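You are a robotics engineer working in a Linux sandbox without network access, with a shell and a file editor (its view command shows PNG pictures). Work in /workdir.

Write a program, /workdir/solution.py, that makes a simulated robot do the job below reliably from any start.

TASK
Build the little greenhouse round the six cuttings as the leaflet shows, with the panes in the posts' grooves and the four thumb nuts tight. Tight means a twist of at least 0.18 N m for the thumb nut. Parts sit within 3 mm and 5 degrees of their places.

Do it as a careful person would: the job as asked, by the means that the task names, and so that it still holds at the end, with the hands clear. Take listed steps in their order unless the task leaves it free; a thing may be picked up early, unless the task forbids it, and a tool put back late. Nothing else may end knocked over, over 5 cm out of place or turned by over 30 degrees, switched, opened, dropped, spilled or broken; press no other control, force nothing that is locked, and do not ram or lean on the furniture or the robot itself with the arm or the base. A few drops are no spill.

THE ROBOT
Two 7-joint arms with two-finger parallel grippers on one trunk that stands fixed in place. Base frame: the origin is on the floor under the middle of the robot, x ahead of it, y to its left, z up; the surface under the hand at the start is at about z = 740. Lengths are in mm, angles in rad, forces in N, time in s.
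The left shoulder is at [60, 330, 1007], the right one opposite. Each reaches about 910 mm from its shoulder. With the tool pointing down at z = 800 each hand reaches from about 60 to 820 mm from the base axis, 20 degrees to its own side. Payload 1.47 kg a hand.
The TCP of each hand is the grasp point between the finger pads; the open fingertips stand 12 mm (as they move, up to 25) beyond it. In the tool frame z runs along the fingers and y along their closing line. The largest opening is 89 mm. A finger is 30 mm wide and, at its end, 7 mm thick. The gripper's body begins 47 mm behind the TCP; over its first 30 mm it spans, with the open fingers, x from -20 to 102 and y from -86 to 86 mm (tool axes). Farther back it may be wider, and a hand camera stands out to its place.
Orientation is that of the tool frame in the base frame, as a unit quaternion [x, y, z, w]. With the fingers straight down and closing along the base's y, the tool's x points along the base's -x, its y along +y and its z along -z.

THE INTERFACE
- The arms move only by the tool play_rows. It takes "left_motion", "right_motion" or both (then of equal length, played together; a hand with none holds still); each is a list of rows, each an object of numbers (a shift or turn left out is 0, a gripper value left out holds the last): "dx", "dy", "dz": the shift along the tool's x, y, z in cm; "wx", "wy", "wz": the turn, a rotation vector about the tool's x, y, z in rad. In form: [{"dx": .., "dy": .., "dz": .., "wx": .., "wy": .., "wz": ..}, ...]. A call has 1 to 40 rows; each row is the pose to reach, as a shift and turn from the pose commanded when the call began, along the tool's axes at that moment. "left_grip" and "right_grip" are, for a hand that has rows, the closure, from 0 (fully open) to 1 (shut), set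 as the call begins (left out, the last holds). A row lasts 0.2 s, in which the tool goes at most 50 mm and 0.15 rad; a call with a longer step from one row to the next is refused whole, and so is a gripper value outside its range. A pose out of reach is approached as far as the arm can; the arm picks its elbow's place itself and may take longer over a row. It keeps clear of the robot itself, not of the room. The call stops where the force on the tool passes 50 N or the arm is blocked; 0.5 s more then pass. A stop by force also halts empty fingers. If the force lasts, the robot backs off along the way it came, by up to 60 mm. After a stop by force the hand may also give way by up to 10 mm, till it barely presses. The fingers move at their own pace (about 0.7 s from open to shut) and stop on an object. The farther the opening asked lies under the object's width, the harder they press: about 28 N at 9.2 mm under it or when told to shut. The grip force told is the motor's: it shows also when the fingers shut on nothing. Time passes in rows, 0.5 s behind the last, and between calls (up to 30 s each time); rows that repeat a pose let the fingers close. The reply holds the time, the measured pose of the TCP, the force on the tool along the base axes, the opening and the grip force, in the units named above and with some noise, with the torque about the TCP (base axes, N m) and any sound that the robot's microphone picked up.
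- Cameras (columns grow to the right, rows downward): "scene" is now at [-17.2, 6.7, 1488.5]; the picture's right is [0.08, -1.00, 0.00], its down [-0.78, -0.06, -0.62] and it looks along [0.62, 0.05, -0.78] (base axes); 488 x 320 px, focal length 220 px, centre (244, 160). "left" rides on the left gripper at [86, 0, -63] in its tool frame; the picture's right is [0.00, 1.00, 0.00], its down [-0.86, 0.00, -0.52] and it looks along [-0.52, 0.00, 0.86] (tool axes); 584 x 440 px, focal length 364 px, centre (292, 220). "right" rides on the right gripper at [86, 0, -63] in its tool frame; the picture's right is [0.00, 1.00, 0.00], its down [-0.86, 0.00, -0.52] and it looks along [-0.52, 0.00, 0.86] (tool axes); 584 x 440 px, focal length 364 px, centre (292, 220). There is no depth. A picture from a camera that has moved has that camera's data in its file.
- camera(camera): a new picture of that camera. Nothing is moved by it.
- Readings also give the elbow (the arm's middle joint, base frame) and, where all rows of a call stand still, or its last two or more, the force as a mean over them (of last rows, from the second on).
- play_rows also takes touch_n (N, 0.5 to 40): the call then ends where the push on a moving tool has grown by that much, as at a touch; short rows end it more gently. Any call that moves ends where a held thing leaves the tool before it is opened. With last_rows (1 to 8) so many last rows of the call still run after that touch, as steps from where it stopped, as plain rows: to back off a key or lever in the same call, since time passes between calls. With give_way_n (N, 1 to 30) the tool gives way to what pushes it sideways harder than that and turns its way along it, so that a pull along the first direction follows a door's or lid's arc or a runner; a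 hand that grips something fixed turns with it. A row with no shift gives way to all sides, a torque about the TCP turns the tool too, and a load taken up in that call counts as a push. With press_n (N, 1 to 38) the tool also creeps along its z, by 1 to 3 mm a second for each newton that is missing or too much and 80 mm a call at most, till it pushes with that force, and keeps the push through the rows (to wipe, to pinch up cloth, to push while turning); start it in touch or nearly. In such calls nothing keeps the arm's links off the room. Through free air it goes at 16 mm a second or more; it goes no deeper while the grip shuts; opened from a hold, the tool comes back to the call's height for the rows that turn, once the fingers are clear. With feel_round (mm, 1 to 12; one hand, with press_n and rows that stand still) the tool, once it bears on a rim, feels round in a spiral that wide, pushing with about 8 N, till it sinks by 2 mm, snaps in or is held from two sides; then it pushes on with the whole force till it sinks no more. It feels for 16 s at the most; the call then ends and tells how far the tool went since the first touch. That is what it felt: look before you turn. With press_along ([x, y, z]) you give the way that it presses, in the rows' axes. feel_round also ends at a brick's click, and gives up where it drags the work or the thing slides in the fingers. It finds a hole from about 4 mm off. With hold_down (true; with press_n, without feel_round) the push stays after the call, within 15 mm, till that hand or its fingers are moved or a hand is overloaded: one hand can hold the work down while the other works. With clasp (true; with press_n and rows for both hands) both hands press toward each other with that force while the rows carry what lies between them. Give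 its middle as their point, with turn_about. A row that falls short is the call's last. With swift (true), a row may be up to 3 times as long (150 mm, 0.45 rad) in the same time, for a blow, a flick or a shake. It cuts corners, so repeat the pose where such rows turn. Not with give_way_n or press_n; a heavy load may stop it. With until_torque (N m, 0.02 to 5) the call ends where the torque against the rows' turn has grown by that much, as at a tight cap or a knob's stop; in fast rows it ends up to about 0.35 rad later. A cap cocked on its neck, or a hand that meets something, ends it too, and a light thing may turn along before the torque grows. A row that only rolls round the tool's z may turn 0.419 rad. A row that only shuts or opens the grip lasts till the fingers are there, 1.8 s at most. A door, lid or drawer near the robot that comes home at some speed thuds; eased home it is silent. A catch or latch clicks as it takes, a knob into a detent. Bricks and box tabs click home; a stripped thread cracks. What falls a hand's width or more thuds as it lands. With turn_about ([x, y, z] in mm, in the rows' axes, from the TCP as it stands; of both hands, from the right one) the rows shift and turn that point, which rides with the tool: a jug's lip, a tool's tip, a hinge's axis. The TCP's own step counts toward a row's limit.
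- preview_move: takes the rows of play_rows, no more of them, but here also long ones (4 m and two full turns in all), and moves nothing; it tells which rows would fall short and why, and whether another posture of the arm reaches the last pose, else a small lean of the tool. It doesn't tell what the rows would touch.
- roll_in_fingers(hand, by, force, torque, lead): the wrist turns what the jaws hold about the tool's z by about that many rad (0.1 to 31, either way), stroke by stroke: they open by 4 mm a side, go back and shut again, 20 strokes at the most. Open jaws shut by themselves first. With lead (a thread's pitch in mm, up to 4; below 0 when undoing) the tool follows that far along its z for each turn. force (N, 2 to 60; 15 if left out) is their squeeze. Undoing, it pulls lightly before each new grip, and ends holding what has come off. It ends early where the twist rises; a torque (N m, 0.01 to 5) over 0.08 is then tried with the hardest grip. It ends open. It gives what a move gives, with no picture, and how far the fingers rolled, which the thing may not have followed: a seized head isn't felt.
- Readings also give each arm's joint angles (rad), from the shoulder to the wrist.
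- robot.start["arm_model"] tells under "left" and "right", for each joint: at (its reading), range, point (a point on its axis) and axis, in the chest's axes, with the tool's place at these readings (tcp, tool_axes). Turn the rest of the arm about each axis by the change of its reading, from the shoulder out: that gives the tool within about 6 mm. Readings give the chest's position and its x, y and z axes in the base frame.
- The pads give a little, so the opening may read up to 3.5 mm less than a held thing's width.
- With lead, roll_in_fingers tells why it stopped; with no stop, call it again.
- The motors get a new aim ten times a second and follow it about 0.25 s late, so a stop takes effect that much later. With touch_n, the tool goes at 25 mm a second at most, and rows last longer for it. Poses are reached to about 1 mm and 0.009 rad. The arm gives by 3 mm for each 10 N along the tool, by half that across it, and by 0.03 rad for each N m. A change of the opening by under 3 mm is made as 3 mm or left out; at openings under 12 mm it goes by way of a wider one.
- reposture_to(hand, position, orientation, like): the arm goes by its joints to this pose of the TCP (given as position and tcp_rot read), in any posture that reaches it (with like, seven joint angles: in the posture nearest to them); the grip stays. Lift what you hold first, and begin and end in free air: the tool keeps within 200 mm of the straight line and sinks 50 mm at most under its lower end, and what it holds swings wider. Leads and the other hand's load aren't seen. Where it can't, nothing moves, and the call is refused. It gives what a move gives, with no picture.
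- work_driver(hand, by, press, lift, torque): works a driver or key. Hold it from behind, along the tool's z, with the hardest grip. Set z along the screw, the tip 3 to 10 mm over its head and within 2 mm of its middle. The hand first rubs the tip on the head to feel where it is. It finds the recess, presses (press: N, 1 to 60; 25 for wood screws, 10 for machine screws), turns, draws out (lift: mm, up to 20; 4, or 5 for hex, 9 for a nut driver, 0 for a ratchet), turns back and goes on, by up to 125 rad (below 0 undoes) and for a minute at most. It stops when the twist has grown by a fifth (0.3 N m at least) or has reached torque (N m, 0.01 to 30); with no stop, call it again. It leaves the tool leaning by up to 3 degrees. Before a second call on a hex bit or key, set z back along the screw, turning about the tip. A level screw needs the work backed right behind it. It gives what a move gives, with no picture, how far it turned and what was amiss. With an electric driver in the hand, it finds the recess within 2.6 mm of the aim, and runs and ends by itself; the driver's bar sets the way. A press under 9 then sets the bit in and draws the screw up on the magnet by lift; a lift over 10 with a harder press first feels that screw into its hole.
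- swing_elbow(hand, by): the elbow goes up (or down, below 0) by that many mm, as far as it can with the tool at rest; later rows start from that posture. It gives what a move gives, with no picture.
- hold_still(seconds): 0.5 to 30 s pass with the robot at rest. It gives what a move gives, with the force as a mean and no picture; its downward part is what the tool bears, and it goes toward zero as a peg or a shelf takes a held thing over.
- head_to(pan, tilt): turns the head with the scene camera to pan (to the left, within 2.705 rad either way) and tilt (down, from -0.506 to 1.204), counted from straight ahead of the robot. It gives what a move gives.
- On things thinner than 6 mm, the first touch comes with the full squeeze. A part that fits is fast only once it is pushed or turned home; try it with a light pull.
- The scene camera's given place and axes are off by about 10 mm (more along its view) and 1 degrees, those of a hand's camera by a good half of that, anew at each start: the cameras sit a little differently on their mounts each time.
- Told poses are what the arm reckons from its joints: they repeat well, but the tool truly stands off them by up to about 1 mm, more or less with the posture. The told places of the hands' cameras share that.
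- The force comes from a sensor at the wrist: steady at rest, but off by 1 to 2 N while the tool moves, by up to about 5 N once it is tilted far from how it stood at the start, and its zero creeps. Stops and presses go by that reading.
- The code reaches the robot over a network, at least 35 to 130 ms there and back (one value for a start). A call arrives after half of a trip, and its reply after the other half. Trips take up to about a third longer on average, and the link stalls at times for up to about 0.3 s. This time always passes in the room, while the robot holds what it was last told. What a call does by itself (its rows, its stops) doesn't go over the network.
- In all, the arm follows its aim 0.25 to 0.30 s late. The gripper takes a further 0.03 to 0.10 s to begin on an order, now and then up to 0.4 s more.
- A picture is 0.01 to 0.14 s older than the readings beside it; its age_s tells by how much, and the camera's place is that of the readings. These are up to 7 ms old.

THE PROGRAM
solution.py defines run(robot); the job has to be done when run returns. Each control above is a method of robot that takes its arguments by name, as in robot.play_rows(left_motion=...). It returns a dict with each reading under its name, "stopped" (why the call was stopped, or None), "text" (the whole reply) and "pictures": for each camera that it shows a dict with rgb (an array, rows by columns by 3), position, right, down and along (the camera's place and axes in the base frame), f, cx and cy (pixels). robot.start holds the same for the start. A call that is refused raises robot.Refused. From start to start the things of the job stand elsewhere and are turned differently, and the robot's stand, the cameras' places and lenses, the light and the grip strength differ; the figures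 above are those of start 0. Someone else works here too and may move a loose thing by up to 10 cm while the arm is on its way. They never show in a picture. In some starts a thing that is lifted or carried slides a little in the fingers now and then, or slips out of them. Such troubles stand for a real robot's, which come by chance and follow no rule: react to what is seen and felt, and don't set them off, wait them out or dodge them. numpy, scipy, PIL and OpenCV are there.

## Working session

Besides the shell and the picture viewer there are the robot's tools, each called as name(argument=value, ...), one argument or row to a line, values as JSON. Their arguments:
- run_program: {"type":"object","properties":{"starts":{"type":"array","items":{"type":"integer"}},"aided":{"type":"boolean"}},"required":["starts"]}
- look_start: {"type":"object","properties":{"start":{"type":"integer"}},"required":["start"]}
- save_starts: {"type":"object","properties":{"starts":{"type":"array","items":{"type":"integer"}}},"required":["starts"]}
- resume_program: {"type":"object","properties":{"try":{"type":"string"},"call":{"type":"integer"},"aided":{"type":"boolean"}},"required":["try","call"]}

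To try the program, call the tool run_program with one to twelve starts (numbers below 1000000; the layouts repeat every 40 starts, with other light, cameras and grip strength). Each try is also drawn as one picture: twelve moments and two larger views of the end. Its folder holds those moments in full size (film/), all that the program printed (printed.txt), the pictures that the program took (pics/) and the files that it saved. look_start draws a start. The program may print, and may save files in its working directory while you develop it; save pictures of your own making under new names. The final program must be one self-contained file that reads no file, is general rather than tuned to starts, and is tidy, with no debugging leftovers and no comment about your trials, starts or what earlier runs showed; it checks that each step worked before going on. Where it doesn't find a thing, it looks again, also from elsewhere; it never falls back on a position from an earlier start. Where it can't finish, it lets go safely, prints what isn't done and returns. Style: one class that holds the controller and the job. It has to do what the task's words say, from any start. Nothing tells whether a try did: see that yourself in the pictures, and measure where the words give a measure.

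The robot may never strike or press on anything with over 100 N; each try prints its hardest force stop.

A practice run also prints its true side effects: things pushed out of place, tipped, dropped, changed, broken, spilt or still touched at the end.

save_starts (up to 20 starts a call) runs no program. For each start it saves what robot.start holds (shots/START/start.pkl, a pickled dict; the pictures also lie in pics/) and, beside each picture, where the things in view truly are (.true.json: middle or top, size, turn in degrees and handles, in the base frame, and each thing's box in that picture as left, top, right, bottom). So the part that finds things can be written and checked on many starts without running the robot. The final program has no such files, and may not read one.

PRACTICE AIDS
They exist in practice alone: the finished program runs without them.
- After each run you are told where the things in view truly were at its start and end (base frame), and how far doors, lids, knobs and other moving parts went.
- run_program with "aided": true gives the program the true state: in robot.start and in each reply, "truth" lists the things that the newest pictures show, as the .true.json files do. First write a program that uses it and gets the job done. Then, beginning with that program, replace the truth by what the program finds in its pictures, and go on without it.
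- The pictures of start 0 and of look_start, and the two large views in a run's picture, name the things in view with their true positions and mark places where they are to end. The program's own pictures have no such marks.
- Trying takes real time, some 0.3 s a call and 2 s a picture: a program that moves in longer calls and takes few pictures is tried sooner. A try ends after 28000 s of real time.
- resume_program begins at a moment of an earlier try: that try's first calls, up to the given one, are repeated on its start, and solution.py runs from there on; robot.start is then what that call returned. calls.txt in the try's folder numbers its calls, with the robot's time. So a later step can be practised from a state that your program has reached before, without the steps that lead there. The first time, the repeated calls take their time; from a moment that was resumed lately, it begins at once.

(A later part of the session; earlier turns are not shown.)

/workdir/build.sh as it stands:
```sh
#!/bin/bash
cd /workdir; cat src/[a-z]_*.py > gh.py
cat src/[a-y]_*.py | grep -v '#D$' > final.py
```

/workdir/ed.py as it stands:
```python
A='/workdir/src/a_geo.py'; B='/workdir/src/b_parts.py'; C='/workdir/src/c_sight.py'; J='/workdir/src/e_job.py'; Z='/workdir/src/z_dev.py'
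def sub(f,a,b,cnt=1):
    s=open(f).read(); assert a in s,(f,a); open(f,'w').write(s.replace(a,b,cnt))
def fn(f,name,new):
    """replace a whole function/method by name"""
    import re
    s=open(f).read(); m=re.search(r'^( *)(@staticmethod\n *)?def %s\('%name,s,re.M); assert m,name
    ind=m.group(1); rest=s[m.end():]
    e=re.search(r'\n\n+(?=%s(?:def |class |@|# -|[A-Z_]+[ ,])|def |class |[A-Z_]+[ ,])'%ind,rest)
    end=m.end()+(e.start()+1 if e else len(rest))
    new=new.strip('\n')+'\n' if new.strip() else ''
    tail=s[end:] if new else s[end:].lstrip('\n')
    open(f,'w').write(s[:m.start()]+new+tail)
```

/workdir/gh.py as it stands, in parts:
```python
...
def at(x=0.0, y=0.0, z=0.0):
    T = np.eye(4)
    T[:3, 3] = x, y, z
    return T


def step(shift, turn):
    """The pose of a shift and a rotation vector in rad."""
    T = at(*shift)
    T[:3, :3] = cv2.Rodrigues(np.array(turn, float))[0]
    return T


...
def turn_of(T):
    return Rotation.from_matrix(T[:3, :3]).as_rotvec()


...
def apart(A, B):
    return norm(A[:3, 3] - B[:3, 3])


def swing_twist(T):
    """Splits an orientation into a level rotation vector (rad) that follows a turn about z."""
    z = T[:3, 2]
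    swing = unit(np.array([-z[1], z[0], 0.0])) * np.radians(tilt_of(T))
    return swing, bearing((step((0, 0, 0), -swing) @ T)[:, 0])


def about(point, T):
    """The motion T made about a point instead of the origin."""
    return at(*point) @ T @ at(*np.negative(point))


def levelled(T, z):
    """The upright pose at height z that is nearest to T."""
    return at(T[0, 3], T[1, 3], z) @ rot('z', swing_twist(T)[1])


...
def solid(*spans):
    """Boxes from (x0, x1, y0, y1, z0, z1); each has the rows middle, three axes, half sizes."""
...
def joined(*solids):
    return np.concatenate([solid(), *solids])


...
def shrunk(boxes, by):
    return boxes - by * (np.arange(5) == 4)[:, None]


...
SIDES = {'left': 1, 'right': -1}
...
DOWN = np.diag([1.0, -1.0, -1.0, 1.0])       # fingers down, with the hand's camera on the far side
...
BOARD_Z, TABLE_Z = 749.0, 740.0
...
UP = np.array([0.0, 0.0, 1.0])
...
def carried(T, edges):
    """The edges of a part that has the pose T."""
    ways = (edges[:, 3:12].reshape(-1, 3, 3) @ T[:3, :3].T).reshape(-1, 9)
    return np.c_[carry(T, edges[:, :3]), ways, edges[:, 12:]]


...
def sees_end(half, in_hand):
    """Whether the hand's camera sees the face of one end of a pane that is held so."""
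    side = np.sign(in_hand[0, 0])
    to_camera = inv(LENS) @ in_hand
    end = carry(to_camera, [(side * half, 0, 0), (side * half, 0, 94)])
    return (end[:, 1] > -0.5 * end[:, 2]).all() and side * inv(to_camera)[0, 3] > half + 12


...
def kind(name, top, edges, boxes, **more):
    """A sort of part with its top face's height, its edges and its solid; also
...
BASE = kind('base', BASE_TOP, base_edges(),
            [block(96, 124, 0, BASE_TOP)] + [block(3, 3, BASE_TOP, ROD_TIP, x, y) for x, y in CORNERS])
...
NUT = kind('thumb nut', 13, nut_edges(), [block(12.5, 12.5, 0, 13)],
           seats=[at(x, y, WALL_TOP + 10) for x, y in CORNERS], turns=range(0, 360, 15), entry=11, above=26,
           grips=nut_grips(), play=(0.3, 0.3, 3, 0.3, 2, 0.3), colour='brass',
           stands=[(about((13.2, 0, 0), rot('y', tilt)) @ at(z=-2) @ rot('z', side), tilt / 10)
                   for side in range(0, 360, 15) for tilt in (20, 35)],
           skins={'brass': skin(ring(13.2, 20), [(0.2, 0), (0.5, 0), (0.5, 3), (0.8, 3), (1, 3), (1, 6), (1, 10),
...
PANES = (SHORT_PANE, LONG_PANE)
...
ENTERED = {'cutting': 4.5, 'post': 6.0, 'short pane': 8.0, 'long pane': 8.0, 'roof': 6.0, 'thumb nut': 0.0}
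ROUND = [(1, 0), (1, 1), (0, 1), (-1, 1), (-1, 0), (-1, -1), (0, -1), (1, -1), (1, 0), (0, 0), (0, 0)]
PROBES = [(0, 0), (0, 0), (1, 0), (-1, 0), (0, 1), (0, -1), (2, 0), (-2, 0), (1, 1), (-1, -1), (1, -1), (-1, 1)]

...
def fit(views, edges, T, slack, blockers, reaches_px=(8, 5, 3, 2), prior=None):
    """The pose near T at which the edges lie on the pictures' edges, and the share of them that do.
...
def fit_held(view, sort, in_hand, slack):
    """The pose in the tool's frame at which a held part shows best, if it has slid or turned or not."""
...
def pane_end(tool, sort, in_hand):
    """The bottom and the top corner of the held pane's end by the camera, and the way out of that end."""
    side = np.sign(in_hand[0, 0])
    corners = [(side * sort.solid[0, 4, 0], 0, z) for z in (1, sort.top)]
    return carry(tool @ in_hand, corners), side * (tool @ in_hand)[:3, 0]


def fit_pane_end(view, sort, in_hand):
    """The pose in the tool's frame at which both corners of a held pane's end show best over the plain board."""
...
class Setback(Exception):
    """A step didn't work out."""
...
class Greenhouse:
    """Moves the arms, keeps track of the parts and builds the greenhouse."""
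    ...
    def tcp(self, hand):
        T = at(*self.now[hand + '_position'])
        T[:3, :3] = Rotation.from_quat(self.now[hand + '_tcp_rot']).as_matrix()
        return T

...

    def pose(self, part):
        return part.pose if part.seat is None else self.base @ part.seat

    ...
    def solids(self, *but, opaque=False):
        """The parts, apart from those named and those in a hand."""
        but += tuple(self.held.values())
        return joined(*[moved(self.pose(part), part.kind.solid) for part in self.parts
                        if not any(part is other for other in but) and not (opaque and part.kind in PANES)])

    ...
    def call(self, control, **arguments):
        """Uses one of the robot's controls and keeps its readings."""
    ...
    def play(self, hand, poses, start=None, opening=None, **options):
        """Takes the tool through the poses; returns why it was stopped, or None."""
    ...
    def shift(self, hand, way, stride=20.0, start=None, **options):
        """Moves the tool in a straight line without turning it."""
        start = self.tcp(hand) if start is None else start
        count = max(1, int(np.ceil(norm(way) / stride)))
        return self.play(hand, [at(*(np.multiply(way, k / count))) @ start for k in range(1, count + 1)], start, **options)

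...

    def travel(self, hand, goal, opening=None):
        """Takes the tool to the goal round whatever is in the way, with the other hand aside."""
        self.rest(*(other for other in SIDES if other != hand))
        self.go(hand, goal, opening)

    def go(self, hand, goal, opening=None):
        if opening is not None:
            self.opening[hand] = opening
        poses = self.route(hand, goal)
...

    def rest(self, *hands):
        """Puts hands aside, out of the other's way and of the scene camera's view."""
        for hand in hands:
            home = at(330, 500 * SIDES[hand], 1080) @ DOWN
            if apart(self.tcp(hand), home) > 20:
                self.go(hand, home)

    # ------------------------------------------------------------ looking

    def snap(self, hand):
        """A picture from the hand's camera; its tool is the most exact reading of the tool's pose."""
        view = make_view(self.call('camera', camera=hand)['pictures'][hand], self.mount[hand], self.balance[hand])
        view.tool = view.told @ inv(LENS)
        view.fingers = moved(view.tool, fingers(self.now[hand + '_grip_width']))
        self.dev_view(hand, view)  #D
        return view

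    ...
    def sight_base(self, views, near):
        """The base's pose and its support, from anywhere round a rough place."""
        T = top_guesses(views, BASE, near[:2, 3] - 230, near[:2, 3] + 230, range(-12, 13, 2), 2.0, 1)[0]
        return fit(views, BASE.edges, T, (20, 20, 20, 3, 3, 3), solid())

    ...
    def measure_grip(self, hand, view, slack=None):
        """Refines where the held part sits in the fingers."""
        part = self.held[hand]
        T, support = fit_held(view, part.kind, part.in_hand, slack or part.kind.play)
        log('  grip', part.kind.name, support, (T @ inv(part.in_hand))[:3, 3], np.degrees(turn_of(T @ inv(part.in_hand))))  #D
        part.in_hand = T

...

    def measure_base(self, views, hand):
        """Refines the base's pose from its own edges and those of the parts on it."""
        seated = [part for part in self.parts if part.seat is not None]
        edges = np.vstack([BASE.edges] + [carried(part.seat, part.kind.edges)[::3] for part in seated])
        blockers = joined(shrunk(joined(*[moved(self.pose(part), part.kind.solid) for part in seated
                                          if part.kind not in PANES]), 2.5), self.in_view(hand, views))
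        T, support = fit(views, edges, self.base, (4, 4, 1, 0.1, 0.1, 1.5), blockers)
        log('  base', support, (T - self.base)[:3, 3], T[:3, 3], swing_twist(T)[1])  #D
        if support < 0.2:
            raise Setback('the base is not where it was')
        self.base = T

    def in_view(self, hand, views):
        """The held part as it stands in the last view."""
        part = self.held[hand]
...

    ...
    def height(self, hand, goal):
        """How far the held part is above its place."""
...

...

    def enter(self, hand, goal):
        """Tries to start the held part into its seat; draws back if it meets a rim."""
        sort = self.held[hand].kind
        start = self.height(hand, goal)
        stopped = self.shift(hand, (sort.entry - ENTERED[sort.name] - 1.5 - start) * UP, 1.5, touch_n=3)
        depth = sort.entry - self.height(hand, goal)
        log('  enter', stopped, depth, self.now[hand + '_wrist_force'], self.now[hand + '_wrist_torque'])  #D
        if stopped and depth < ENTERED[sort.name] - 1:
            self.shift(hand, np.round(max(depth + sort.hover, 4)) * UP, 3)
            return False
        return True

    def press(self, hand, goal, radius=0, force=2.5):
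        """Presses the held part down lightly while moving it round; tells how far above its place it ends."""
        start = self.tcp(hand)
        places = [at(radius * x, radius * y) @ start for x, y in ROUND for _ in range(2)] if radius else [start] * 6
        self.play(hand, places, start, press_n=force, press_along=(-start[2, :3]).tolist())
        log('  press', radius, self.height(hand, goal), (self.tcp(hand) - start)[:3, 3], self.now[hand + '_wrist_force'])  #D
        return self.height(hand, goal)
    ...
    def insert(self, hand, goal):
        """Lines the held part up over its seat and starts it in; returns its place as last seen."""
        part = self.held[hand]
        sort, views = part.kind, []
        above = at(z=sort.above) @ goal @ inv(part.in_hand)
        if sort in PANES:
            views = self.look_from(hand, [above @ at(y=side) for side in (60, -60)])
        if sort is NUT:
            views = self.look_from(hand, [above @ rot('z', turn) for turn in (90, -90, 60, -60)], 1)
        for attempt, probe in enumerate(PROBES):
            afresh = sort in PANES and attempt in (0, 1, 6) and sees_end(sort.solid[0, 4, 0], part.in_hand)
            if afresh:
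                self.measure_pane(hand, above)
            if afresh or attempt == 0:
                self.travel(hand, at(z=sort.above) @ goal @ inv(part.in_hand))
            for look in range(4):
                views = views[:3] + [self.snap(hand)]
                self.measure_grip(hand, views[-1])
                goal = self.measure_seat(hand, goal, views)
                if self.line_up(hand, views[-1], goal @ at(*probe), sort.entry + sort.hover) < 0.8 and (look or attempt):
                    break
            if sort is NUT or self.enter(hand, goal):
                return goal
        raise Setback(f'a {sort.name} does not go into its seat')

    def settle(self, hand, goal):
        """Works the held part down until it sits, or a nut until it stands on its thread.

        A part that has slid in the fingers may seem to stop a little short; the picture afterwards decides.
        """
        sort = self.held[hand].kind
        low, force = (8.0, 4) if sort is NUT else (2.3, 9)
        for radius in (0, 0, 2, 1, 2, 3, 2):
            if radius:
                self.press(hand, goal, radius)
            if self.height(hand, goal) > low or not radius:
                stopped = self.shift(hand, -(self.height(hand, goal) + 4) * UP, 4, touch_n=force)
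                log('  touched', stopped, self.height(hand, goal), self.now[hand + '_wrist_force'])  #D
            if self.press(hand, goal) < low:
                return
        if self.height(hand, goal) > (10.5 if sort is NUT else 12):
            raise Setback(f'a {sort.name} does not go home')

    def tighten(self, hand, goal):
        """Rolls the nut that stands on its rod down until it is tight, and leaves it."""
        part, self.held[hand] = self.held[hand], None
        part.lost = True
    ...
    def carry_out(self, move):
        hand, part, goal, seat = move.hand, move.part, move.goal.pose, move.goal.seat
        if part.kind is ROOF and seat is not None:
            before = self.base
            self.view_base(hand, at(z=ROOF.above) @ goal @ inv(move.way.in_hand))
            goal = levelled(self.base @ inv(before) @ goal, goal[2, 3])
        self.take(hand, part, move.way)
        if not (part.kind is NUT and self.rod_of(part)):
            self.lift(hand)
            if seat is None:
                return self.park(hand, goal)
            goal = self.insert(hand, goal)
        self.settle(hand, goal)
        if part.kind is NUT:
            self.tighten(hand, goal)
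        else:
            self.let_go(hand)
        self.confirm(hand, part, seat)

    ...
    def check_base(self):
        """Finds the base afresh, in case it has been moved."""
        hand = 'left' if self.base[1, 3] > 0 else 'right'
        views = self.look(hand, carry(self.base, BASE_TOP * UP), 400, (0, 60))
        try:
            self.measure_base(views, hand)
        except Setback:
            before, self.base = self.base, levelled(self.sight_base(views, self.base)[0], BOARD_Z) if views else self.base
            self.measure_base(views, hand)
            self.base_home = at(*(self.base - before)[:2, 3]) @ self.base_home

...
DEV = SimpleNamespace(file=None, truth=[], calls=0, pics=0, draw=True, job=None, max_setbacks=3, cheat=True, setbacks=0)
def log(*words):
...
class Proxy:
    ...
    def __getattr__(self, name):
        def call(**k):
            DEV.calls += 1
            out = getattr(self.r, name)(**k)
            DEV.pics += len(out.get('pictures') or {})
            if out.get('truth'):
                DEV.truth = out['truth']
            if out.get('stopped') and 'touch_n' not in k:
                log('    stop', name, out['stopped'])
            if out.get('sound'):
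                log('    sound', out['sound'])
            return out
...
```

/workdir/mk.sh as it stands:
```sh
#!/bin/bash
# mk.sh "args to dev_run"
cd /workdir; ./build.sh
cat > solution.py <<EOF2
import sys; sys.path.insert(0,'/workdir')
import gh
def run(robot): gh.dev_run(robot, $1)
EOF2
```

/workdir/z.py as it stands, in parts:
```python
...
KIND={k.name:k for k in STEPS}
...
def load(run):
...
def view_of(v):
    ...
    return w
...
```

View /workdir/v/a.png

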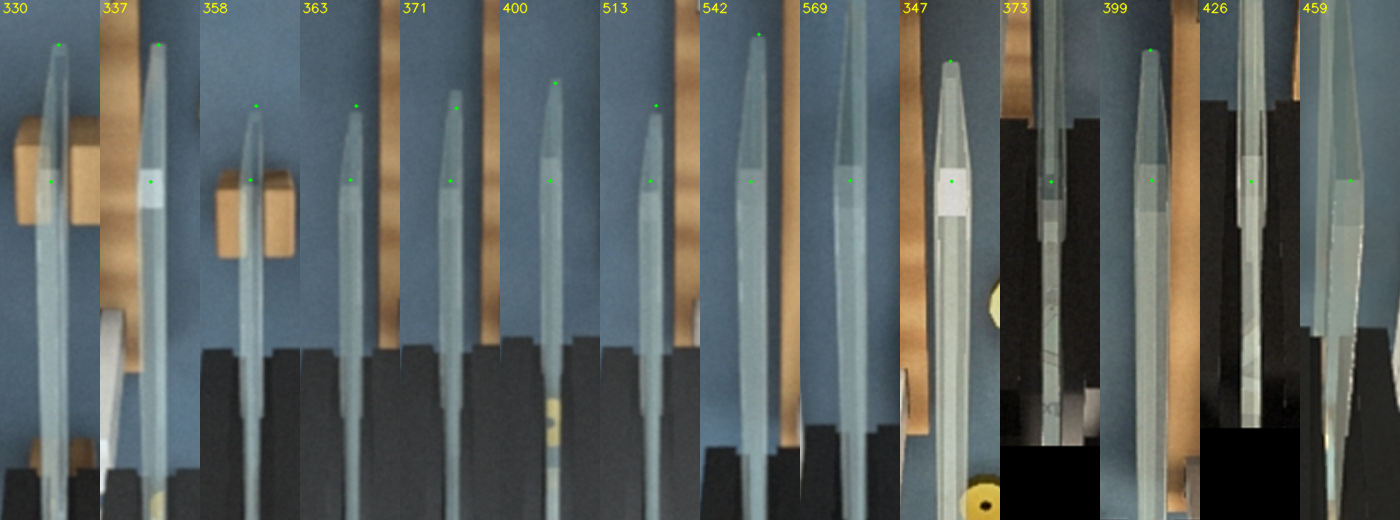

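```bash
cd /workdir; python3 - <<'E'
from ed import *
sub(Z,"            if out.get('truth'):","""            if name != 'camera':
                with open('joints.txt', 'a') as f:
                    for h in SIDES:
                        if h + '_motion' in k or k.get('hand') == h:
                            f.write('%d %s %s %s %s\\n' % (DEV.calls, h, np.round(out[h + '_position']), np.round(np.degrees(out[h + '_joint angles'])), np.round(out[h + '_elbow'])))
            if out.get('truth'):""")
E
./build.sh; cat > solution.py <<'E'
import sys; sys.path.insert(0,'/workdir')
import gh
from gh import *
def run(robot):
    job=DEV.job=Greenhouse(Proxy(robot))
    def show(t,h): print(t,np.round(job.tcp(h)[:3,3]).astype(int),np.round(np.degrees(job.now[h+'_joint angles'])).astype(int),np.round(job.now[h+'_elbow']).astype(int),job.now['clock'])
    job.rest(*SIDES)
    for h,s in SIDES.items():
        show('rest',h)
        for rep in range(2):
            for p in ((650,300,1000),(680,20,1000),(560,-120,1000),(400,100,1000),(360,350,1000),(650,300,1000),(330,500,1080)):
                try: job.go(h,at(p[0],p[1]*s,p[2])@DOWN)
                except Setback as e: print(e)
                show('  ',h)
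            if rep==0:
                T=at(520,450*s,1080)@DOWN; job.go(h,T); show('before',h)
                q=np.array(job.now[h+'_joint angles']); like=q.copy(); like[:3]=np.radians([-30,20,10]); like[4]=0
                try:
                    r=job.call('reposture_to',hand=h,position=job.now[h+'_position'],orientation=job.now[h+'_tcp_rot'],like=like.tolist()); show('after',h)
                except Setback as e: print(e)
E
```

```text
(no output)
```

run_program(
  starts=[121],
  aided=true,
)

```text
start 121: the program ran to its end; ended at 81 s after 32 calls; force stops 0; side effects: none; picture: runs/025_start121/film.png
truly, at the start (base frame, mm): cocoon cutting middle [556.0, -28.0, 791.0], turned 178.0 degrees; cocoon cutting middle [556.0, -329.0, 791.0], turned -105.0 degrees; cocoon cutting middle [721.0, -412.0, 791.0], turned 66.0 degrees; cocoon cutting middle [529.0, -484.0, 763.0], turned -94.0 degrees; cocoon cutting middle [640.0, -413.0, 791.0], turned -66.0 degrees; cocoon cutting middle [716.0, -160.0, 791.0], turned -36.0 degrees; corner post middle [580.0, 420.0, 799.0], turned 0.0 degrees; corner post middle [580.0, 358.0, 799.0], turned -180.0 degrees; corner post middle [580.0, 296.0, 799.0], turned -90.0 degrees; corner post middle [580.0, 234.0, 799.0], turned 90.0 degrees; long pane middle [835.0, -285.0, 796.0], turned -90.0 degrees; long pane middle [790.0, -285.0, 796.0], turned -90.0 degrees; short pane middle [745.0, -285.0, 796.0], turned -90.0 degrees; short pane middle [700.0, -285.0, 796.0], turned -90.0 degrees; greenhouse roof middle [757.0, 371.0, 765.0], turned 82.0 degrees; thumb nut middle [592.0, 150.0, 755.0], turned 94.0 degrees
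truly, at the end (base frame, mm): cocoon cutting middle [556.0, -28.0, 791.0], turned 178.0 degrees; cocoon cutting middle [556.0, -329.0, 791.0], turned -105.0 degrees; cocoon cutting middle [721.0, -412.0, 791.0], turned 66.0 degrees; cocoon cutting middle [529.0, -484.0, 763.0], turned -94.0 degrees; cocoon cutting middle [640.0, -413.0, 791.0], turned -66.0 degrees; cocoon cutting middle [716.0, -160.0, 791.0], turned -36.0 degrees; corner post middle [580.0, 420.0, 799.0], turned 0.0 degrees; corner post middle [580.0, 358.0, 799.0], turned -180.0 degrees; corner post middle [580.0, 296.0, 799.0], turned -90.0 degrees; corner post middle [580.0, 234.0, 799.0], turned 90.0 degrees; long pane middle [835.0, -285.0, 796.0], turned -90.0 degrees; long pane middle [790.0, -285.0, 796.0], turned -90.0 degrees; short pane middle [745.0, -285.0, 796.0], turned -90.0 degrees; short pane middle [700.0, -285.0, 796.0], turned -90.0 degrees; greenhouse roof middle [757.0, 371.0, 765.0], turned 82.0 degrees; thumb nut middle [592.0, 150.0, 755.0], turned 94.0 degrees
left_grip_for
the left hand did not arrive (no clear way)
   [ 650  301 1000] [ 25  26 -29  81  13  77  -5] [ 224  282 1251] 33.9
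   [ 560 -120 1000] [ 48  50 -17  38  13  93  38] [ 244  148 1155] 37.6
   [ 400   99 1001] [ 59 -13 -23 124  -6  68  39] [  67  357 1303] 40.7
   [ 360  350 1000] [ 42 -45 -35 142 -25  78  21] [ -50  472 1244] 42.8
   [650 300 998] [ 39  32 -50  80  24  80 -12] [ 228  246 1238] 45.1
   [ 330  500 1081] [ 34 -48 -41 125 -30  95   1] [ -81  466 1231] 47.7
rest [ 330 -500 1080] [  4 -36 -26 126 -15  87 -16] [ -70 -362 1273] 47.7
   [ 651 -300 1003] [ 15  24 -15  81   7  76  -1] [ 223 -302 1254] 50.4
 short [680. -20. 1000.] [0. 0. -1.] [1. 0. 0.] [-13.3 98.5 -26.57] [-29.4 279.8 -2.6] [0.23 0.11 0.] [14.61 23.89 -15.41 80.5 6.59 76.32 -0.97] clock: 50.4 left_position: [330.3, 500.2, 1080.9] left_tcp_rot: [1.0, 0.001, -0.001, 0.001] left_wrist_force: [-0.1, 0.1, -0.5] left_wrist_torque: [-0.02, -0.01, 0.01] left_grip_width: 89.0 left_grip_
the right hand did not arrive (no clear way)
   [ 651 -300 1003] [ 15  24 -15  81   7  76  -1] [ 223 -302 1254] 50.4
   [560 119 999] [44 49 -6 40  5 91 40] [ 246 -156 1161] 54.0
   [ 400 -100 1001] [ 43 -12  -8 124  -2  68  36] [  56 -344 1304] 56.2
   [ 359 -350 1000] [ 30 -40 -27 142 -17  75  13] [ -61 -426 1261] 58.2
   [ 652 -301 1000] [ 29  27 -36  80  16  78  -7] [ 225 -272 1248] 60.5
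   [ 329 -498 1080] [ 20 -42 -35 126 -22  90  -7] [ -82 -415 1255] 63.1
before [ 520 -450 1080] [ 33  -1 -47  99  -1  82 -14] [ 108 -345 1300] 64.9
after [ 520 -450 1080] [ 33  -1 -47  99   0  82 -14] [ 108 -345 1300] 66.6
   [ 650 -300 1000] [ 31  28 -38  80  17  78  -7] [ 225 -268 1247] 68.4
 short [680. -20. 1000.] [0. 0. -1.] [1. 0. 0.] [-13.3 98.5 -26.57] [-30.2 279.5 0.5] [0.11 -0.23 0.11] [31. 27.67 -37.87 80.27 17.07 77.92 -7.1] clock: 68.4 left_position: [330.1, 500.0, 1080.9] left_tcp_rot: [1.0, 0.001, -0.001, 0.001] left_wrist_force: [0.0, 0.1, -0.2] left_wrist_torque: [-0.03, -0.01, 0.01] left_grip_width: 89.0 left_grip_f
the right hand did not arrive (no clear way)
   [ 650 -300 1000] [ 31  28 -38  80  17  78  -7] [ 225 -268 1247] 68.4
   [ 559  119 1000] [ 52  51 -27  39  21  93  35] [ 237 -142 1155] 72.1
   [ 399 -100 1000] [ 72 -16 -34 125  -9  68  42] [  76 -374 1301] 74.3
   [ 359 -350 1001] [ 50 -50 -40 141 -30  82  26] [ -39 -503 1228] 76.3
   [ 651 -299  999] [ 44  36 -60  79  31  82 -15] [ 231 -227 1228] 78.6
   [ 329 -500 1079] [ 105   37 -151  126   17   87  -51] [  47 -187 1268] 81.4
```

```bash
cd /workdir; grep -v short runs/025_start121/printed.txt | head -18 | cut -c1-120; cat > solution.py <<'E'
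import sys; sys.path.insert(0,'/workdir')
import gh
from gh import *
def run(robot):
    job=DEV.job=Greenhouse(Proxy(robot))
    def show(t,h): print(t,np.round(job.tcp(h)[:3,3]).astype(int),np.round(np.degrees(job.now[h+'_joint angles'])).astype(int),np.round(job.now[h+'_elbow']).astype(int),job.now['clock'])
    h='right'; show('now',h)
    for like in ((5,-36,-26,126,-15,87,-16),(170,40,170,126,0,87,-16),(-20,-35,0,126,0,87,-20),(-100,40,100,126,40,87,-20),(-20,-35,0,126,0,87,-20)):
        try:
            r=job.call('reposture_to',hand=h,position=job.now[h+'_position'],orientation=job.now[h+'_tcp_rot'],like=np.radians(like).tolist()); show('after',h); print(r['text'][-200:].replace('\n',' '), r['stopped'])
        except Setback as e: print(e)
E
```

```text
rest [ 330  499 1080] [ -2 -34 -21 127 -12  86 -19] [ -65  344 1277] 12.4
   [651 300 999] [10 24 -9 81  4 76  1] [ 224  310 1254] 15.1
the left hand did not arrive (no clear way)
   [651 300 999] [10 24 -9 81  4 76  1] [ 224  310 1254] 15.1
   [ 560 -120  999] [41 49  2 39 -2 92 43] [ 252  159 1158] 18.8
   [ 400  100 1000] [ 34 -13   0 125   0  68  34] [  49  337 1304] 21.1
   [ 361  350 1000] [ 23 -38 -21 142 -14  74  10] [ -61  403 1269] 23.1
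   [ 649  299 1000] [ 22  25 -25  81  11  77  -4] [ 223  288 1252] 25.2
   [ 330  500 1079] [ 14 -39 -32 126 -19  88 -11] [ -79  395 1262] 28.0
before [ 521  450 1081] [ 23  -1 -38  99   0  81 -14] [ 107  345 1301] 29.8
after [ 520  450 1080] [ 23  -1 -38  99   0  81 -14] [ 107  345 1301] 31.3
   [ 650  301 1000] [ 25  26 -29  81  13  77  -5] [ 224  282 1251] 33.9
the left hand did not arrive (no clear way)
   [ 650  301 1000] [ 25  26 -29  81  13  77  -5] [ 224  282 1251] 33.9
   [ 560 -120 1000] [ 48  50 -17  38  13  93  38] [ 244  148 1155] 37.6
   [ 400   99 1001] [ 59 -13 -23 124  -6  68  39] [  67  357 1303] 40.7
   [ 360  350 1000] [ 42 -45 -35 142 -25  78  21] [ -50  472 1244] 42.8
   [650 300 998] [ 39  32 -50  80  24  80 -12] [ 228  246 1238] 45.1
```

resume_program(
  try="025_start121",
  call=32,
  aided=true,
)

```text
start 121: the program ran to its end; ended at 90 s after 5 calls; force stops 0; side effects: none; picture: runs/026_start121/film.png
truly, at the start (base frame, mm): cocoon cutting middle [556.0, -28.0, 791.0], turned 178.0 degrees; cocoon cutting middle [556.0, -329.0, 791.0], turned -105.0 degrees; cocoon cutting middle [721.0, -412.0, 791.0], turned 66.0 degrees; cocoon cutting middle [529.0, -484.0, 763.0], turned -94.0 degrees; cocoon cutting middle [640.0, -413.0, 791.0], turned -66.0 degrees; cocoon cutting middle [716.0, -160.0, 791.0], turned -36.0 degrees; corner post middle [580.0, 420.0, 799.0], turned 0.0 degrees; corner post middle [580.0, 358.0, 799.0], turned -180.0 degrees; corner post middle [580.0, 296.0, 799.0], turned -90.0 degrees; corner post middle [580.0, 234.0, 799.0], turned 90.0 degrees; long pane middle [835.0, -285.0, 796.0], turned -90.0 degrees; long pane middle [790.0, -285.0, 796.0], turned -90.0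 degrees; short pane middle [745.0, -285.0, 796.0], turned -90.0 degrees; short pane middle [700.0, -285.0, 796.0], turned -90.0 degrees; greenhouse roof middle [757.0, 371.0, 765.0], turned 82.0 degrees; thumb nut middle [592.0, 150.0, 755.0], turned 94.0 degrees
truly, at the end (base frame, mm): cocoon cutting middle [556.0, -28.0, 791.0], turned 178.0 degrees; cocoon cutting middle [556.0, -329.0, 791.0], turned -105.0 degrees; cocoon cutting middle [721.0, -412.0, 791.0], turned 66.0 degrees; cocoon cutting middle [529.0, -484.0, 763.0], turned -94.0 degrees; cocoon cutting middle [640.0, -413.0, 791.0], turned -66.0 degrees; cocoon cutting middle [716.0, -160.0, 791.0], turned -36.0 degrees; corner post middle [580.0, 420.0, 799.0], turned 0.0 degrees; corner post middle [580.0, 358.0, 799.0], turned -180.0 degrees; corner post middle [580.0, 296.0, 799.0], turned -90.0 degrees; corner post middle [580.0, 234.0, 799.0], turned 90.0 degrees; long pane middle [835.0, -285.0, 796.0], turned -90.0 degrees; long pane middle [790.0, -285.0, 796.0], turned -90.0 degrees; short pane middle [745.0, -285.0, 796.0], turned -90.0 degrees; short pane middle [700.0, -285.0, 796.0], turned -90.0 degrees; greenhouse roof middle [757.0, 371.0, 765.0], turned 82.0 degrees; thumb nut middle [592.0, 150.0, 755.0], turned 94.0 degrees
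now [ 329 -501 1080] [ 105   37 -151  126   17   87  -51] [  47 -187 1268] 81.4
after [ 329 -500 1080] [  6 -36 -27 127 -15  87 -16] [ -73 -366 1271] 84.8
65, 1.511, -0.278] right_elbow: [-73.2, -365.9, 1271.1] chest position: [0.0, -0.1, 1006.9] chest axes: [[1.0, -0.0001, 0.0001], [0.0001, 1.0, 0.0], [-0.0001, 0.0, 1.0]] head pan, tilt: [-0.099, 0.85] None
reposture_to was refused: it found no way there; nothing moved
after [ 329 -501 1080] [-21 -32  -9 127  -4  84 -28] [ -45 -299 1284] 86.2
55, 2.217, -0.072, 1.47, -0.489] right_elbow: [-44.8, -299.0, 1284.0] chest position: [0.1, -0.1, 1006.9] chest axes: [[1.0, 0.0, 0.0], [0.0, 1.0, 0.0], [0.0, 0.0, 1.0]] head pan, tilt: [-0.099, 0.85] None
after [ 329 -500 1080] [-77 -38  30 126  19  88 -53] [  52 -182 1265] 88.0
529, 2.206, 0.333, 1.534, -0.929] right_elbow: [51.9, -182.1, 1265.0] chest position: [0.2, -0.1, 1006.9] chest axes: [[1.0, 0.0, 0.0], [0.0, 1.0, 0.0], [0.0, 0.0, 1.0]] head pan, tilt: [-0.099, 0.85] None
after [ 329 -501 1080] [-22 -32  -8 127  -4  84 -29] [ -45 -297 1284] 89.9
43, 2.22, -0.065, 1.463, -0.504] right_elbow: [-45.0, -297.1, 1283.9] chest position: [0.1, -0.1, 1006.9] chest axes: [[1.0, 0.0, 0.0], [0.0, 1.0, 0.0], [0.0, 0.0, 1.0]] head pan, tilt: [-0.099, 0.85] None
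```

```bash
cd /workdir; python3 - <<'E'
from ed import *
sub(A,"NADIR = ","REST_POSTURE = np.radians([-30, -32, 0, 127, 0, 84, -32]).tolist()\nNADIR = ")
fn(J,'travel','''
    def travel(self, hand, goal, opening=None):
        """Takes the tool to the goal round whatever is in the way, with the other hand aside."""
        self.rest(*(other for other in SIDES if other != hand))
        if self.winding(hand) > (55 if self.held[hand] is None else 85) and apart(self.tcp(hand), goal) > 70:
            self.rest(hand)
        self.go(hand, goal, opening)
''')
fn(J,'rest','''
    def rest(self, *hands):
        """Puts hands aside, out of the other's way and of the scene camera's view, and unwinds their shoulders."""
        for hand in hands:
            home = at(330, 500 * SIDES[hand], 1080) @ DOWN
            if apart(self.tcp(hand), home) > 20:
                self.go(hand, home)
            if self.winding(hand) > 20:
                log('  unwind', hand, np.degrees(self.now[hand + '_joint angles']))  #D
                self.call('reposture_to', hand=hand, position=self.now[hand + '_position'],
                          orientation=self.now[hand + '_tcp_rot'], like=REST_POSTURE)
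''')
sub(J,"    def pose(self, part):",'''    def winding(self, hand):
        """How far the upper arm has turned round itself; the farther, the sooner the shoulder meets its limit."""
        return abs(np.degrees(self.now[hand + '_joint angles'][2]))

    def pose(self, part):''')
fn(J,'measure_base','''
    def measure_base(self, views, hand, near=None):
        """Refines the base's pose from its own edges and those of the parts on it."""
        seated = [part for part in self.parts if part.seat is not None]
        edges = np.vstack([BASE.edges] + [carried(part.seat, part.kind.edges)[::3] for part in seated])
        blockers = joined(shrunk(self.solids(opaque=True), 2.5), self.in_view(hand, views))
        T, support = fit(views, edges, self.base if near is None else near, (4, 4, 1, 0.1, 0.1, 1.5), blockers)
        log('  base', support, (T - self.base)[:3, 3], T[:3, 3], swing_twist(T)[1])  #D
        if support < 0.2:
            raise Setback('the base is not where it was')
        self.base = T
''')
sub(J,"""            before, self.base = self.base, levelled(self.sight_base(views, self.base)[0], BOARD_Z) if views else self.base
            self.measure_base(views, hand)
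""","""            before = self.base
            self.measure_base(views, hand, levelled(self.sight_base(views, before)[0], BOARD_Z) if views else None)
""")
fn(J,'press','''
    def press(self, hand, goal, radius=0, rock=0):
        """Presses the held part down lightly while moving and rocking it round; tells how far above its place it ends."""
        start = self.tcp(hand)
        places = [at(radius * x, radius * y) @ about(start[:3, 3], step((0, 0, 0), np.radians(rock) * np.array([-y, x, x * y])))
                  @ start for x, y in (ROUND if radius or rock else [(0, 0)] * 3) for _ in range(2)]
        self.play(hand, places, start, press_n=2.5, press_along=(-start[2, :3]).tolist())
        log('  press', radius, rock, self.height(hand, goal), (self.tcp(hand) - start)[:3, 3], self.now[hand + '_wrist_force'])  #D
        return self.height(hand, goal)
''')
fn(J,'settle','''
    def settle(self, hand, goal):
        """Works the held part down until it sits, or a nut until it stands on its thread.

        A part that has slid in the fingers may seem to stop a little short; the picture afterwards decides.
        """
        sort = self.held[hand].kind
        low, force = (8.0, 4) if sort is NUT else (2.3, 9)
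        for attempt, (radius, rock) in enumerate(JIGGLES):
            if radius or rock:
                self.press(hand, goal, *((max(radius, 1), 0) if sort is NUT else (radius, rock)))
            if attempt == 0 or self.height(hand, goal) > low:
                stopped = self.shift(hand, -(self.height(hand, goal) + 4) * UP, 4, touch_n=force)
                log('  touched', stopped, self.height(hand, goal), self.now[hand + '_wrist_force'])  #D
            if self.press(hand, goal) >= low and attempt == 1:
                self.measure_grip(hand, self.snap(hand))
            if self.height(hand, goal) < low:
                return
        if self.height(hand, goal) > (10.5 if sort is NUT else 12):
            raise Setback(f'a {sort.name} does not go home')
''')
sub(B,"PROBES = ","JIGGLES = [(0, 0), (0, 0), (2, 0), (0, 1.5), (1, 0.5), (0, 2.5), (3, 0)]\nPROBES = ")
fn(J,'enter','''
    def enter(self, hand, goal):
        """Tries to start the held part into its seat; draws back if it meets a rim.

        A pane that touches too early has slid down in the fingers, which its camera can hardly see.
        """
        part = self.held[hand]
        sort, start = part.kind, self.height(hand, goal)
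        stopped = self.shift(hand, (sort.entry - ENTERED[sort.name] - 1.5 - start) * UP, 1.5, touch_n=3)
        depth = sort.entry - self.height(hand, goal)
        log('  enter', stopped, depth, self.now[hand + '_wrist_force'], self.now[hand + '_wrist_torque'])  #D
        if not stopped or depth >= ENTERED[sort.name] - 1:
            return True
        self.shift(hand, np.round(max(depth + sort.hover, 4)) * UP, 3)
        if sort in PANES and depth < -2.5:
            part.in_hand = part.in_hand @ at(z=depth)
        return False
''')
sub(J,"""        for attempt, probe in enumerate(PROBES):
            afresh = sort in PANES and attempt in (0, 1, 6) and sees_end(sort.solid[0, 4, 0], part.in_hand)
""","""        afresh = sort in PANES and sees_end(sort.solid[0, 4, 0], part.in_hand)
        for attempt, probe in enumerate(PROBES[:4] if afresh else PROBES):
""")
sub(C,"    corners = [(side * sort.solid[0, 4, 0], 0, z) for z in (1, sort.top)]","    corners = [(side * (sort.solid[0, 4, 0] + rim), 0, z) for rim, z in ((0, 1), (1, sort.top))]")
E
./build.sh; python3 - <<'E'
from z import *
for run,ns in (('24:148',(337,363,371,400,513,542,569)),('24:120',(347,373,399,426,459))):
  R=load(run)
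  for n in ns:
    v=R[n]; w=view_of(v); name,H=v['held']; sort=KIND[name]
    H,_=fit_held(w,sort,H,sort.play)
    T,s=fit_pane_end(w,sort,H); c=T@inv(H); print(n,round(s,2),c[:3,3],np.round(np.degrees(turn_of(c))[1],1),(inv(H)@T)[:3,3])
E
```

```text
337 0.97 [ 0. -0.  1.] -0.0 [-0. -0. -1.]
363 0.98 [-1.19 -0.   -1.35] -0.0 [-1.5 -0.   1. ]
371 0.98 [-1.58 -0.    0.08] 3.6 [ 4.64  0.02 -1.4 ]
400 0.97 [ 1.14 -0.    1.79] -0.4 [ 0.83 -0.   -1.37]
513 0.94 [-1.67 -0.01 -1.48] 0.2 [-1.66  0.    0.94]
542 0.97 [ 0.  -0.   0.5] -0.4 [-0.69 -0.   -0.28]
569 0.99 [ 0.5   0.   -0.04] -0.2 [ 0.16 -0.    0.11]
347 0.95 [-0.  0.  0.] -0.0 [-0. -0.  0.]
373 0.9 [-2.14 -0.   -0.64] 0.8 [-0.62  0.    0.43]
399 0.97 [ 0. -0.  1.] -0.0 [-0.  0. -1.]
426 0.94 [0.35 0.   1.97] -1.2 [-2.05 -0.   -0.46]
459 0.97 [-1.48  0.    0.26] -1.0 [-3.22  0.    0.75]
```

```bash
cd /workdir; ./mk.sh "max_setbacks=10"
```

```text
(no output)
```

run_program(
  starts=[120,121,122,148],
  aided=true,
)

```text
start 120: the program ran to its end; ended at 1630 s after 649 calls; force stops 0; side effects: none; picture: runs/027_start120/film.png
truly, at the start (base frame, mm): cocoon cutting middle [448.0, -222.0, 791.0], turned -71.0 degrees; cocoon cutting middle [605.0, -443.0, 773.0], turned -92.0 degrees; cocoon cutting middle [647.0, -115.0, 791.0], turned -80.0 degrees; cocoon cutting middle [451.0, -321.0, 791.0], turned -171.0 degrees; cocoon cutting middle [535.0, -281.0, 791.0], turned 105.0 degrees; cocoon cutting middle [782.0, -262.0, 791.0], turned -102.0 degrees; corner post middle [480.0, 470.0, 799.0], turned 0.0 degrees; corner post middle [480.0, 408.0, 799.0], turned -180.0 degrees; corner post middle [480.0, 346.0, 799.0], turned -90.0 degrees; corner post middle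 [480.0, 284.0, 799.0], turned 90.0 degrees; long pane middle [735.0, -235.0, 796.0], turned -90.0 degrees; long pane middle [690.0, -235.0, 796.0], turned -90.0 degrees; short pane middle [645.0, -235.0, 796.0], turned -90.0 degrees; short pane middle [600.0, -235.0, 796.0], turned -90.0 degrees; greenhouse roof middle [645.0, 451.0, 765.0], turned -118.0 degrees; thumb nut middle [402.0, 78.0, 751.0], turned 154.0 degrees
truly, at the end (base frame, mm): cocoon cutting middle [573.0, 66.0, 805.0], turned -91.0 degrees; cocoon cutting middle [635.0, 123.0, 805.0], turned -91.0 degrees; cocoon cutting middle [634.0, 7.0, 805.0], turned -91.0 degrees; cocoon cutting middle [634.0, 65.0, 805.0], turned 179.0 degrees; cocoon cutting middle [572.0, 124.0, 805.0], turned 179.0 degrees; cocoon cutting middle [571.0, 8.0, 805.0], turned -1.0 degrees; corner post middle [526.0, -37.0, 816.0], turned -2.0 degrees; corner post middle [680.0, 167.0, 816.0], turned 179.0 degrees; corner post middle [530.0, 169.0, 816.0], turned -91.0 degrees; corner post middle [676.0, -39.0, 816.0], turned 89.0 degrees; long pane middle [528.0, 67.0, 818.0], turned -91.0 degrees; long pane middle [679.0, 64.0, 818.0], turned -91.0 degrees; short pane middle [605.0, 167.0, 818.0], turned -1.0 degrees; short pane middle [601.0, -38.0, 818.0], turned 179.0 degrees; greenhouse roof middle [603.0, 67.0, 882.0], turned -91.0 degrees; thumb nut middle [530.0, 170.0, 882.0], turned 46.0 degrees
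Setback: the left hand did not arrive (no clear way)
Setback: the left hand did not arrive (no clear way)
Setback: the left hand did not arrive (no clear way)
Setback: the left hand did not arrive (no clear way)
Setback: the left hand did not arrive (no clear way)
Setback: the left hand did not arrive (no clear way)
Setback: the left hand did not arrive (no clear way)
Setback: the left hand did not arrive (no clear way)
Setback: the left hand did not arrive (no clear way)
Setback: the left hand did not arrive (no clear way)
FAILED Setback('the left hand did not arrive (no clear way)')

start 121: the program ran to its end; ended at 1868 s after 812 calls; force stops 0; side effects: none; picture: runs/027_start121/film.png
truly, at the start (base frame, mm): cocoon cutting middle [556.0, -28.0, 791.0], turned 178.0 degrees; cocoon cutting middle [556.0, -329.0, 791.0], turned -105.0 degrees; cocoon cutting middle [721.0, -412.0, 791.0], turned 66.0 degrees; cocoon cutting middle [529.0, -484.0, 763.0], turned -94.0 degrees; cocoon cutting middle [640.0, -413.0, 791.0], turned -66.0 degrees; cocoon cutting middle [716.0, -160.0, 791.0], turned -36.0 degrees; corner post middle [580.0, 420.0, 799.0], turned 0.0 degrees; corner post middle [580.0, 358.0, 799.0], turned -180.0 degrees; corner post middle [580.0, 296.0, 799.0], turned -90.0 degrees; corner post middle [580.0, 234.0, 799.0], turned 90.0 degrees; long pane middle [835.0, -285.0, 796.0], turned -90.0 degrees; long pane middle [790.0, -285.0, 796.0], turned -90.0 degrees; short pane middle [745.0, -285.0, 796.0], turned -90.0 degrees; short pane middle [700.0, -285.0, 796.0], turned -90.0 degrees; greenhouse roof middle [757.0, 371.0, 765.0], turned 82.0 degrees; thumb nut middle [592.0, 150.0, 755.0], turned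 94.0 degrees
truly, at the end (base frame, mm): cocoon cutting middle [593.0, 17.0, 805.0], turned -180.0 degrees; cocoon cutting middle [653.0, 19.0, 805.0], turned -90.0 degrees; cocoon cutting middle [654.0, -40.0, 805.0], turned -90.0 degrees; cocoon cutting middle [654.0, 76.0, 805.0], turned 90.0 degrees; cocoon cutting middle [590.0, 76.0, 805.0], turned 0.0 degrees; cocoon cutting middle [592.0, -39.0, 805.0], turned 0.0 degrees; corner post middle [698.0, -85.0, 816.0], turned 90.0 degrees; corner post middle [697.0, 121.0, 816.0], turned -180.0 degrees; corner post middle [547.0, 121.0, 816.0], turned -90.0 degrees; corner post middle [548.0, -86.0, 816.0], turned 0.0 degrees; long pane middle [698.0, 18.0, 818.0], turned -90.0 degrees; long pane middle [548.0, 18.0, 818.0], turned 90.0 degrees; short pane middle [623.0, 122.0, 818.0], turned -180.0 degrees; short pane middle [623.0, -86.0, 818.0], turned -179.0 degrees; greenhouse roof middle [622.0, 18.0, 882.0], turned 90.0 degrees; thumb nut middle [697.0, 121.0, 882.0], turned 147.0 degrees
Setback: the left hand did not arrive (no clear way)
Setback: the left hand did not arrive (no clear way)
Setback: the left hand did not arrive (no clear way)
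Setback: the left hand did not arrive (no clear way)
Setback: the left hand did not arrive (no clear way)
Setback: the left hand did not arrive (no clear way)
Setback: the left hand did not arrive (no clear way)
Setback: the left hand did not arrive (no clear way)
Setback: the left hand did not arrive (no clear way)
Setback: the left hand did not arrive (no clear way)
FAILED Setback('the left hand did not arrive (no clear way)')

start 122: the program ran to its end; ended at 909 s after 589 calls; force stops 0; side effects: none; picture: runs/027_start122/film.png
truly, at the start (base frame, mm): cocoon cutting middle [535.0, -75.0, 791.0], turned -74.0 degrees; cocoon cutting middle [555.0, -240.0, 791.0], turned 0.0 degrees; cocoon cutting middle [533.0, -413.0, 785.0], turned 21.0 degrees; cocoon cutting middle [676.0, -117.0, 791.0], turned 179.0 degrees; cocoon cutting middle [606.0, -371.0, 791.0], turned 76.0 degrees; cocoon cutting middle [686.0, -354.0, 791.0], turned 76.0 degrees; corner post middle [580.0, 470.0, 799.0], turned 0.0 degrees; corner post middle [580.0, 408.0, 799.0], turned -180.0 degrees; corner post middle [580.0, 346.0, 799.0], turned -90.0 degrees; corner post middle [580.0, 284.0, 799.0], turned 90.0 degrees; long pane middle [835.0, -235.0, 796.0], turned -90.0 degrees; long pane middle [790.0, -235.0, 796.0], turned -90.0 degrees; short pane middle [745.0, -235.0, 796.0], turned -90.0 degrees; short pane middle [700.0, -235.0, 796.0], turned -90.0 degrees; greenhouse roof middle [764.0, 457.0, 765.0], turned 4.0 degrees; thumb nut middle [744.0, 320.0, 755.0], turned -111.0 degrees
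truly, at the end (base frame, mm): cocoon cutting middle [571.0, 64.0, 805.0], turned 1.0 degrees; cocoon cutting middle [633.0, 65.0, 805.0], turned 0.0 degrees; cocoon cutting middle [631.0, 123.0, 805.0], turned -90.0 degrees; cocoon cutting middle [572.0, 6.0, 805.0], turned 1.0 degrees; cocoon cutting middle [569.0, 123.0, 805.0], turned -179.0 degrees; cocoon cutting middle [634.0, 7.0, 805.0], turned -89.0 degrees; corner post middle [528.0, -40.0, 816.0], turned 0.0 degrees; corner post middle [676.0, 169.0, 816.0], turned -179.0 degrees; corner post middle [525.0, 167.0, 816.0], turned -90.0 degrees; corner post middle [678.0, -38.0, 816.0], turned 90.0 degrees; long pane middle [677.0, 66.0, 818.0], turned -90.0 degrees; long pane middle [527.0, 64.0, 818.0], turned 91.0 degrees; short pane middle [601.0, 168.0, 818.0], turned -180.0 degrees; short pane middle [603.0, -39.0, 818.0], turned -179.0 degrees; greenhouse roof middle [602.0, 63.0, 882.0], turned -90.0 degrees; thumb nut middle [702.0, 241.0, 755.0], turned -119.0 degrees
Setback: a post slipped out
Setback: the base is not where it was
Setback: the base is not where it was
Setback: the base is not where it was
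Setback: a roof slipped out
Setback: the base is not where it was
Setback: the base is not where it was
Setback: the base is not where it was
Setback: the base is not where it was
Setback: the base is not where it was
Setback: the base is not where it was
FAILED RuntimeError('too many: the base is not where it was')

start 148: the program ran to its end; ended at 1570 s after 689 calls; force stops 0; side effects: none; picture: runs/027_start148/film.png
truly, at the start (base frame, mm): cocoon cutting middle [477.0, -101.0, 791.0], turned 72.0 degrees; cocoon cutting middle [514.0, -429.0, 763.0], turned 14.0 degrees; cocoon cutting middle [368.0, 15.0, 791.0], turned 99.0 degrees; cocoon cutting middle [388.0, -231.0, 791.0], turned -138.0 degrees; cocoon cutting middle [767.0, -237.0, 791.0], turned 3.0 degrees; cocoon cutting middle [595.0, -376.0, 791.0], turned -24.0 degrees; corner post middle [430.0, 470.0, 799.0], turned 0.0 degrees; corner post middle [430.0, 408.0, 799.0], turned -180.0 degrees; corner post middle [430.0, 346.0, 799.0], turned -90.0 degrees; corner post middle [430.0, 284.0, 799.0], turned 90.0 degrees; long pane middle [685.0, -235.0, 796.0], turned -90.0 degrees; long pane middle [640.0, -235.0, 796.0], turned -90.0 degrees; short pane middle [595.0, -235.0, 796.0], turned -90.0 degrees; short pane middle [550.0, -235.0, 796.0], turned -90.0 degrees; greenhouse roof middle [609.0, 455.0, 765.0], turned -37.0 degrees; thumb nut middle [353.0, 406.0, 752.0], turned -71.0 degrees
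truly, at the end (base frame, mm): cocoon cutting middle [532.0, 123.0, 805.0], turned 90.0 degrees; cocoon cutting middle [534.0, 8.0, 805.0], turned 180.0 degrees; cocoon cutting middle [534.0, 65.0, 805.0], turned -180.0 degrees; cocoon cutting middle [596.0, 66.0, 805.0], turned -90.0 degrees; cocoon cutting middle [595.0, 124.0, 805.0], turned 90.0 degrees; cocoon cutting middle [597.0, 9.0, 805.0], turned -180.0 degrees; corner post middle [489.0, 168.0, 816.0], turned -90.0 degrees; corner post middle [490.0, -38.0, 816.0], turned -1.0 degrees; long pane middle [490.0, 66.0, 818.0], turned -90.0 degrees; long pane middle [639.0, 67.0, 818.0], turned 90.0 degrees; short pane middle [564.0, -38.0, 818.0], turned -179.0 degrees; short pane middle [564.0, 168.0, 818.0], turned -179.0 degrees; greenhouse roof middle [564.0, 65.0, 882.0], turned -90.0 degrees; thumb nut middle [390.0, 349.0, 755.0], turned -172.0 degrees; greenhouse base middle [564.0, 66.0, 818.0], turned -90.0 degrees; blue work board middle [640.0, 65.0, 757.0], turned -90.0 degrees
Setback: a cutting slipped out
Setback: a cutting is not where it was
Setback: a post slipped out
Setback: a roof slipped out
Setback: the right hand did not arrive (no clear way)
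Setback: the base is not where it was
Setback: the base is not where it was
Setback: the base is not where it was
Setback: the base is not where it was
Setback: the base is not where it was
Setback: the base is not where it was
FAILED RuntimeError('too many: the base is not where it was')
```

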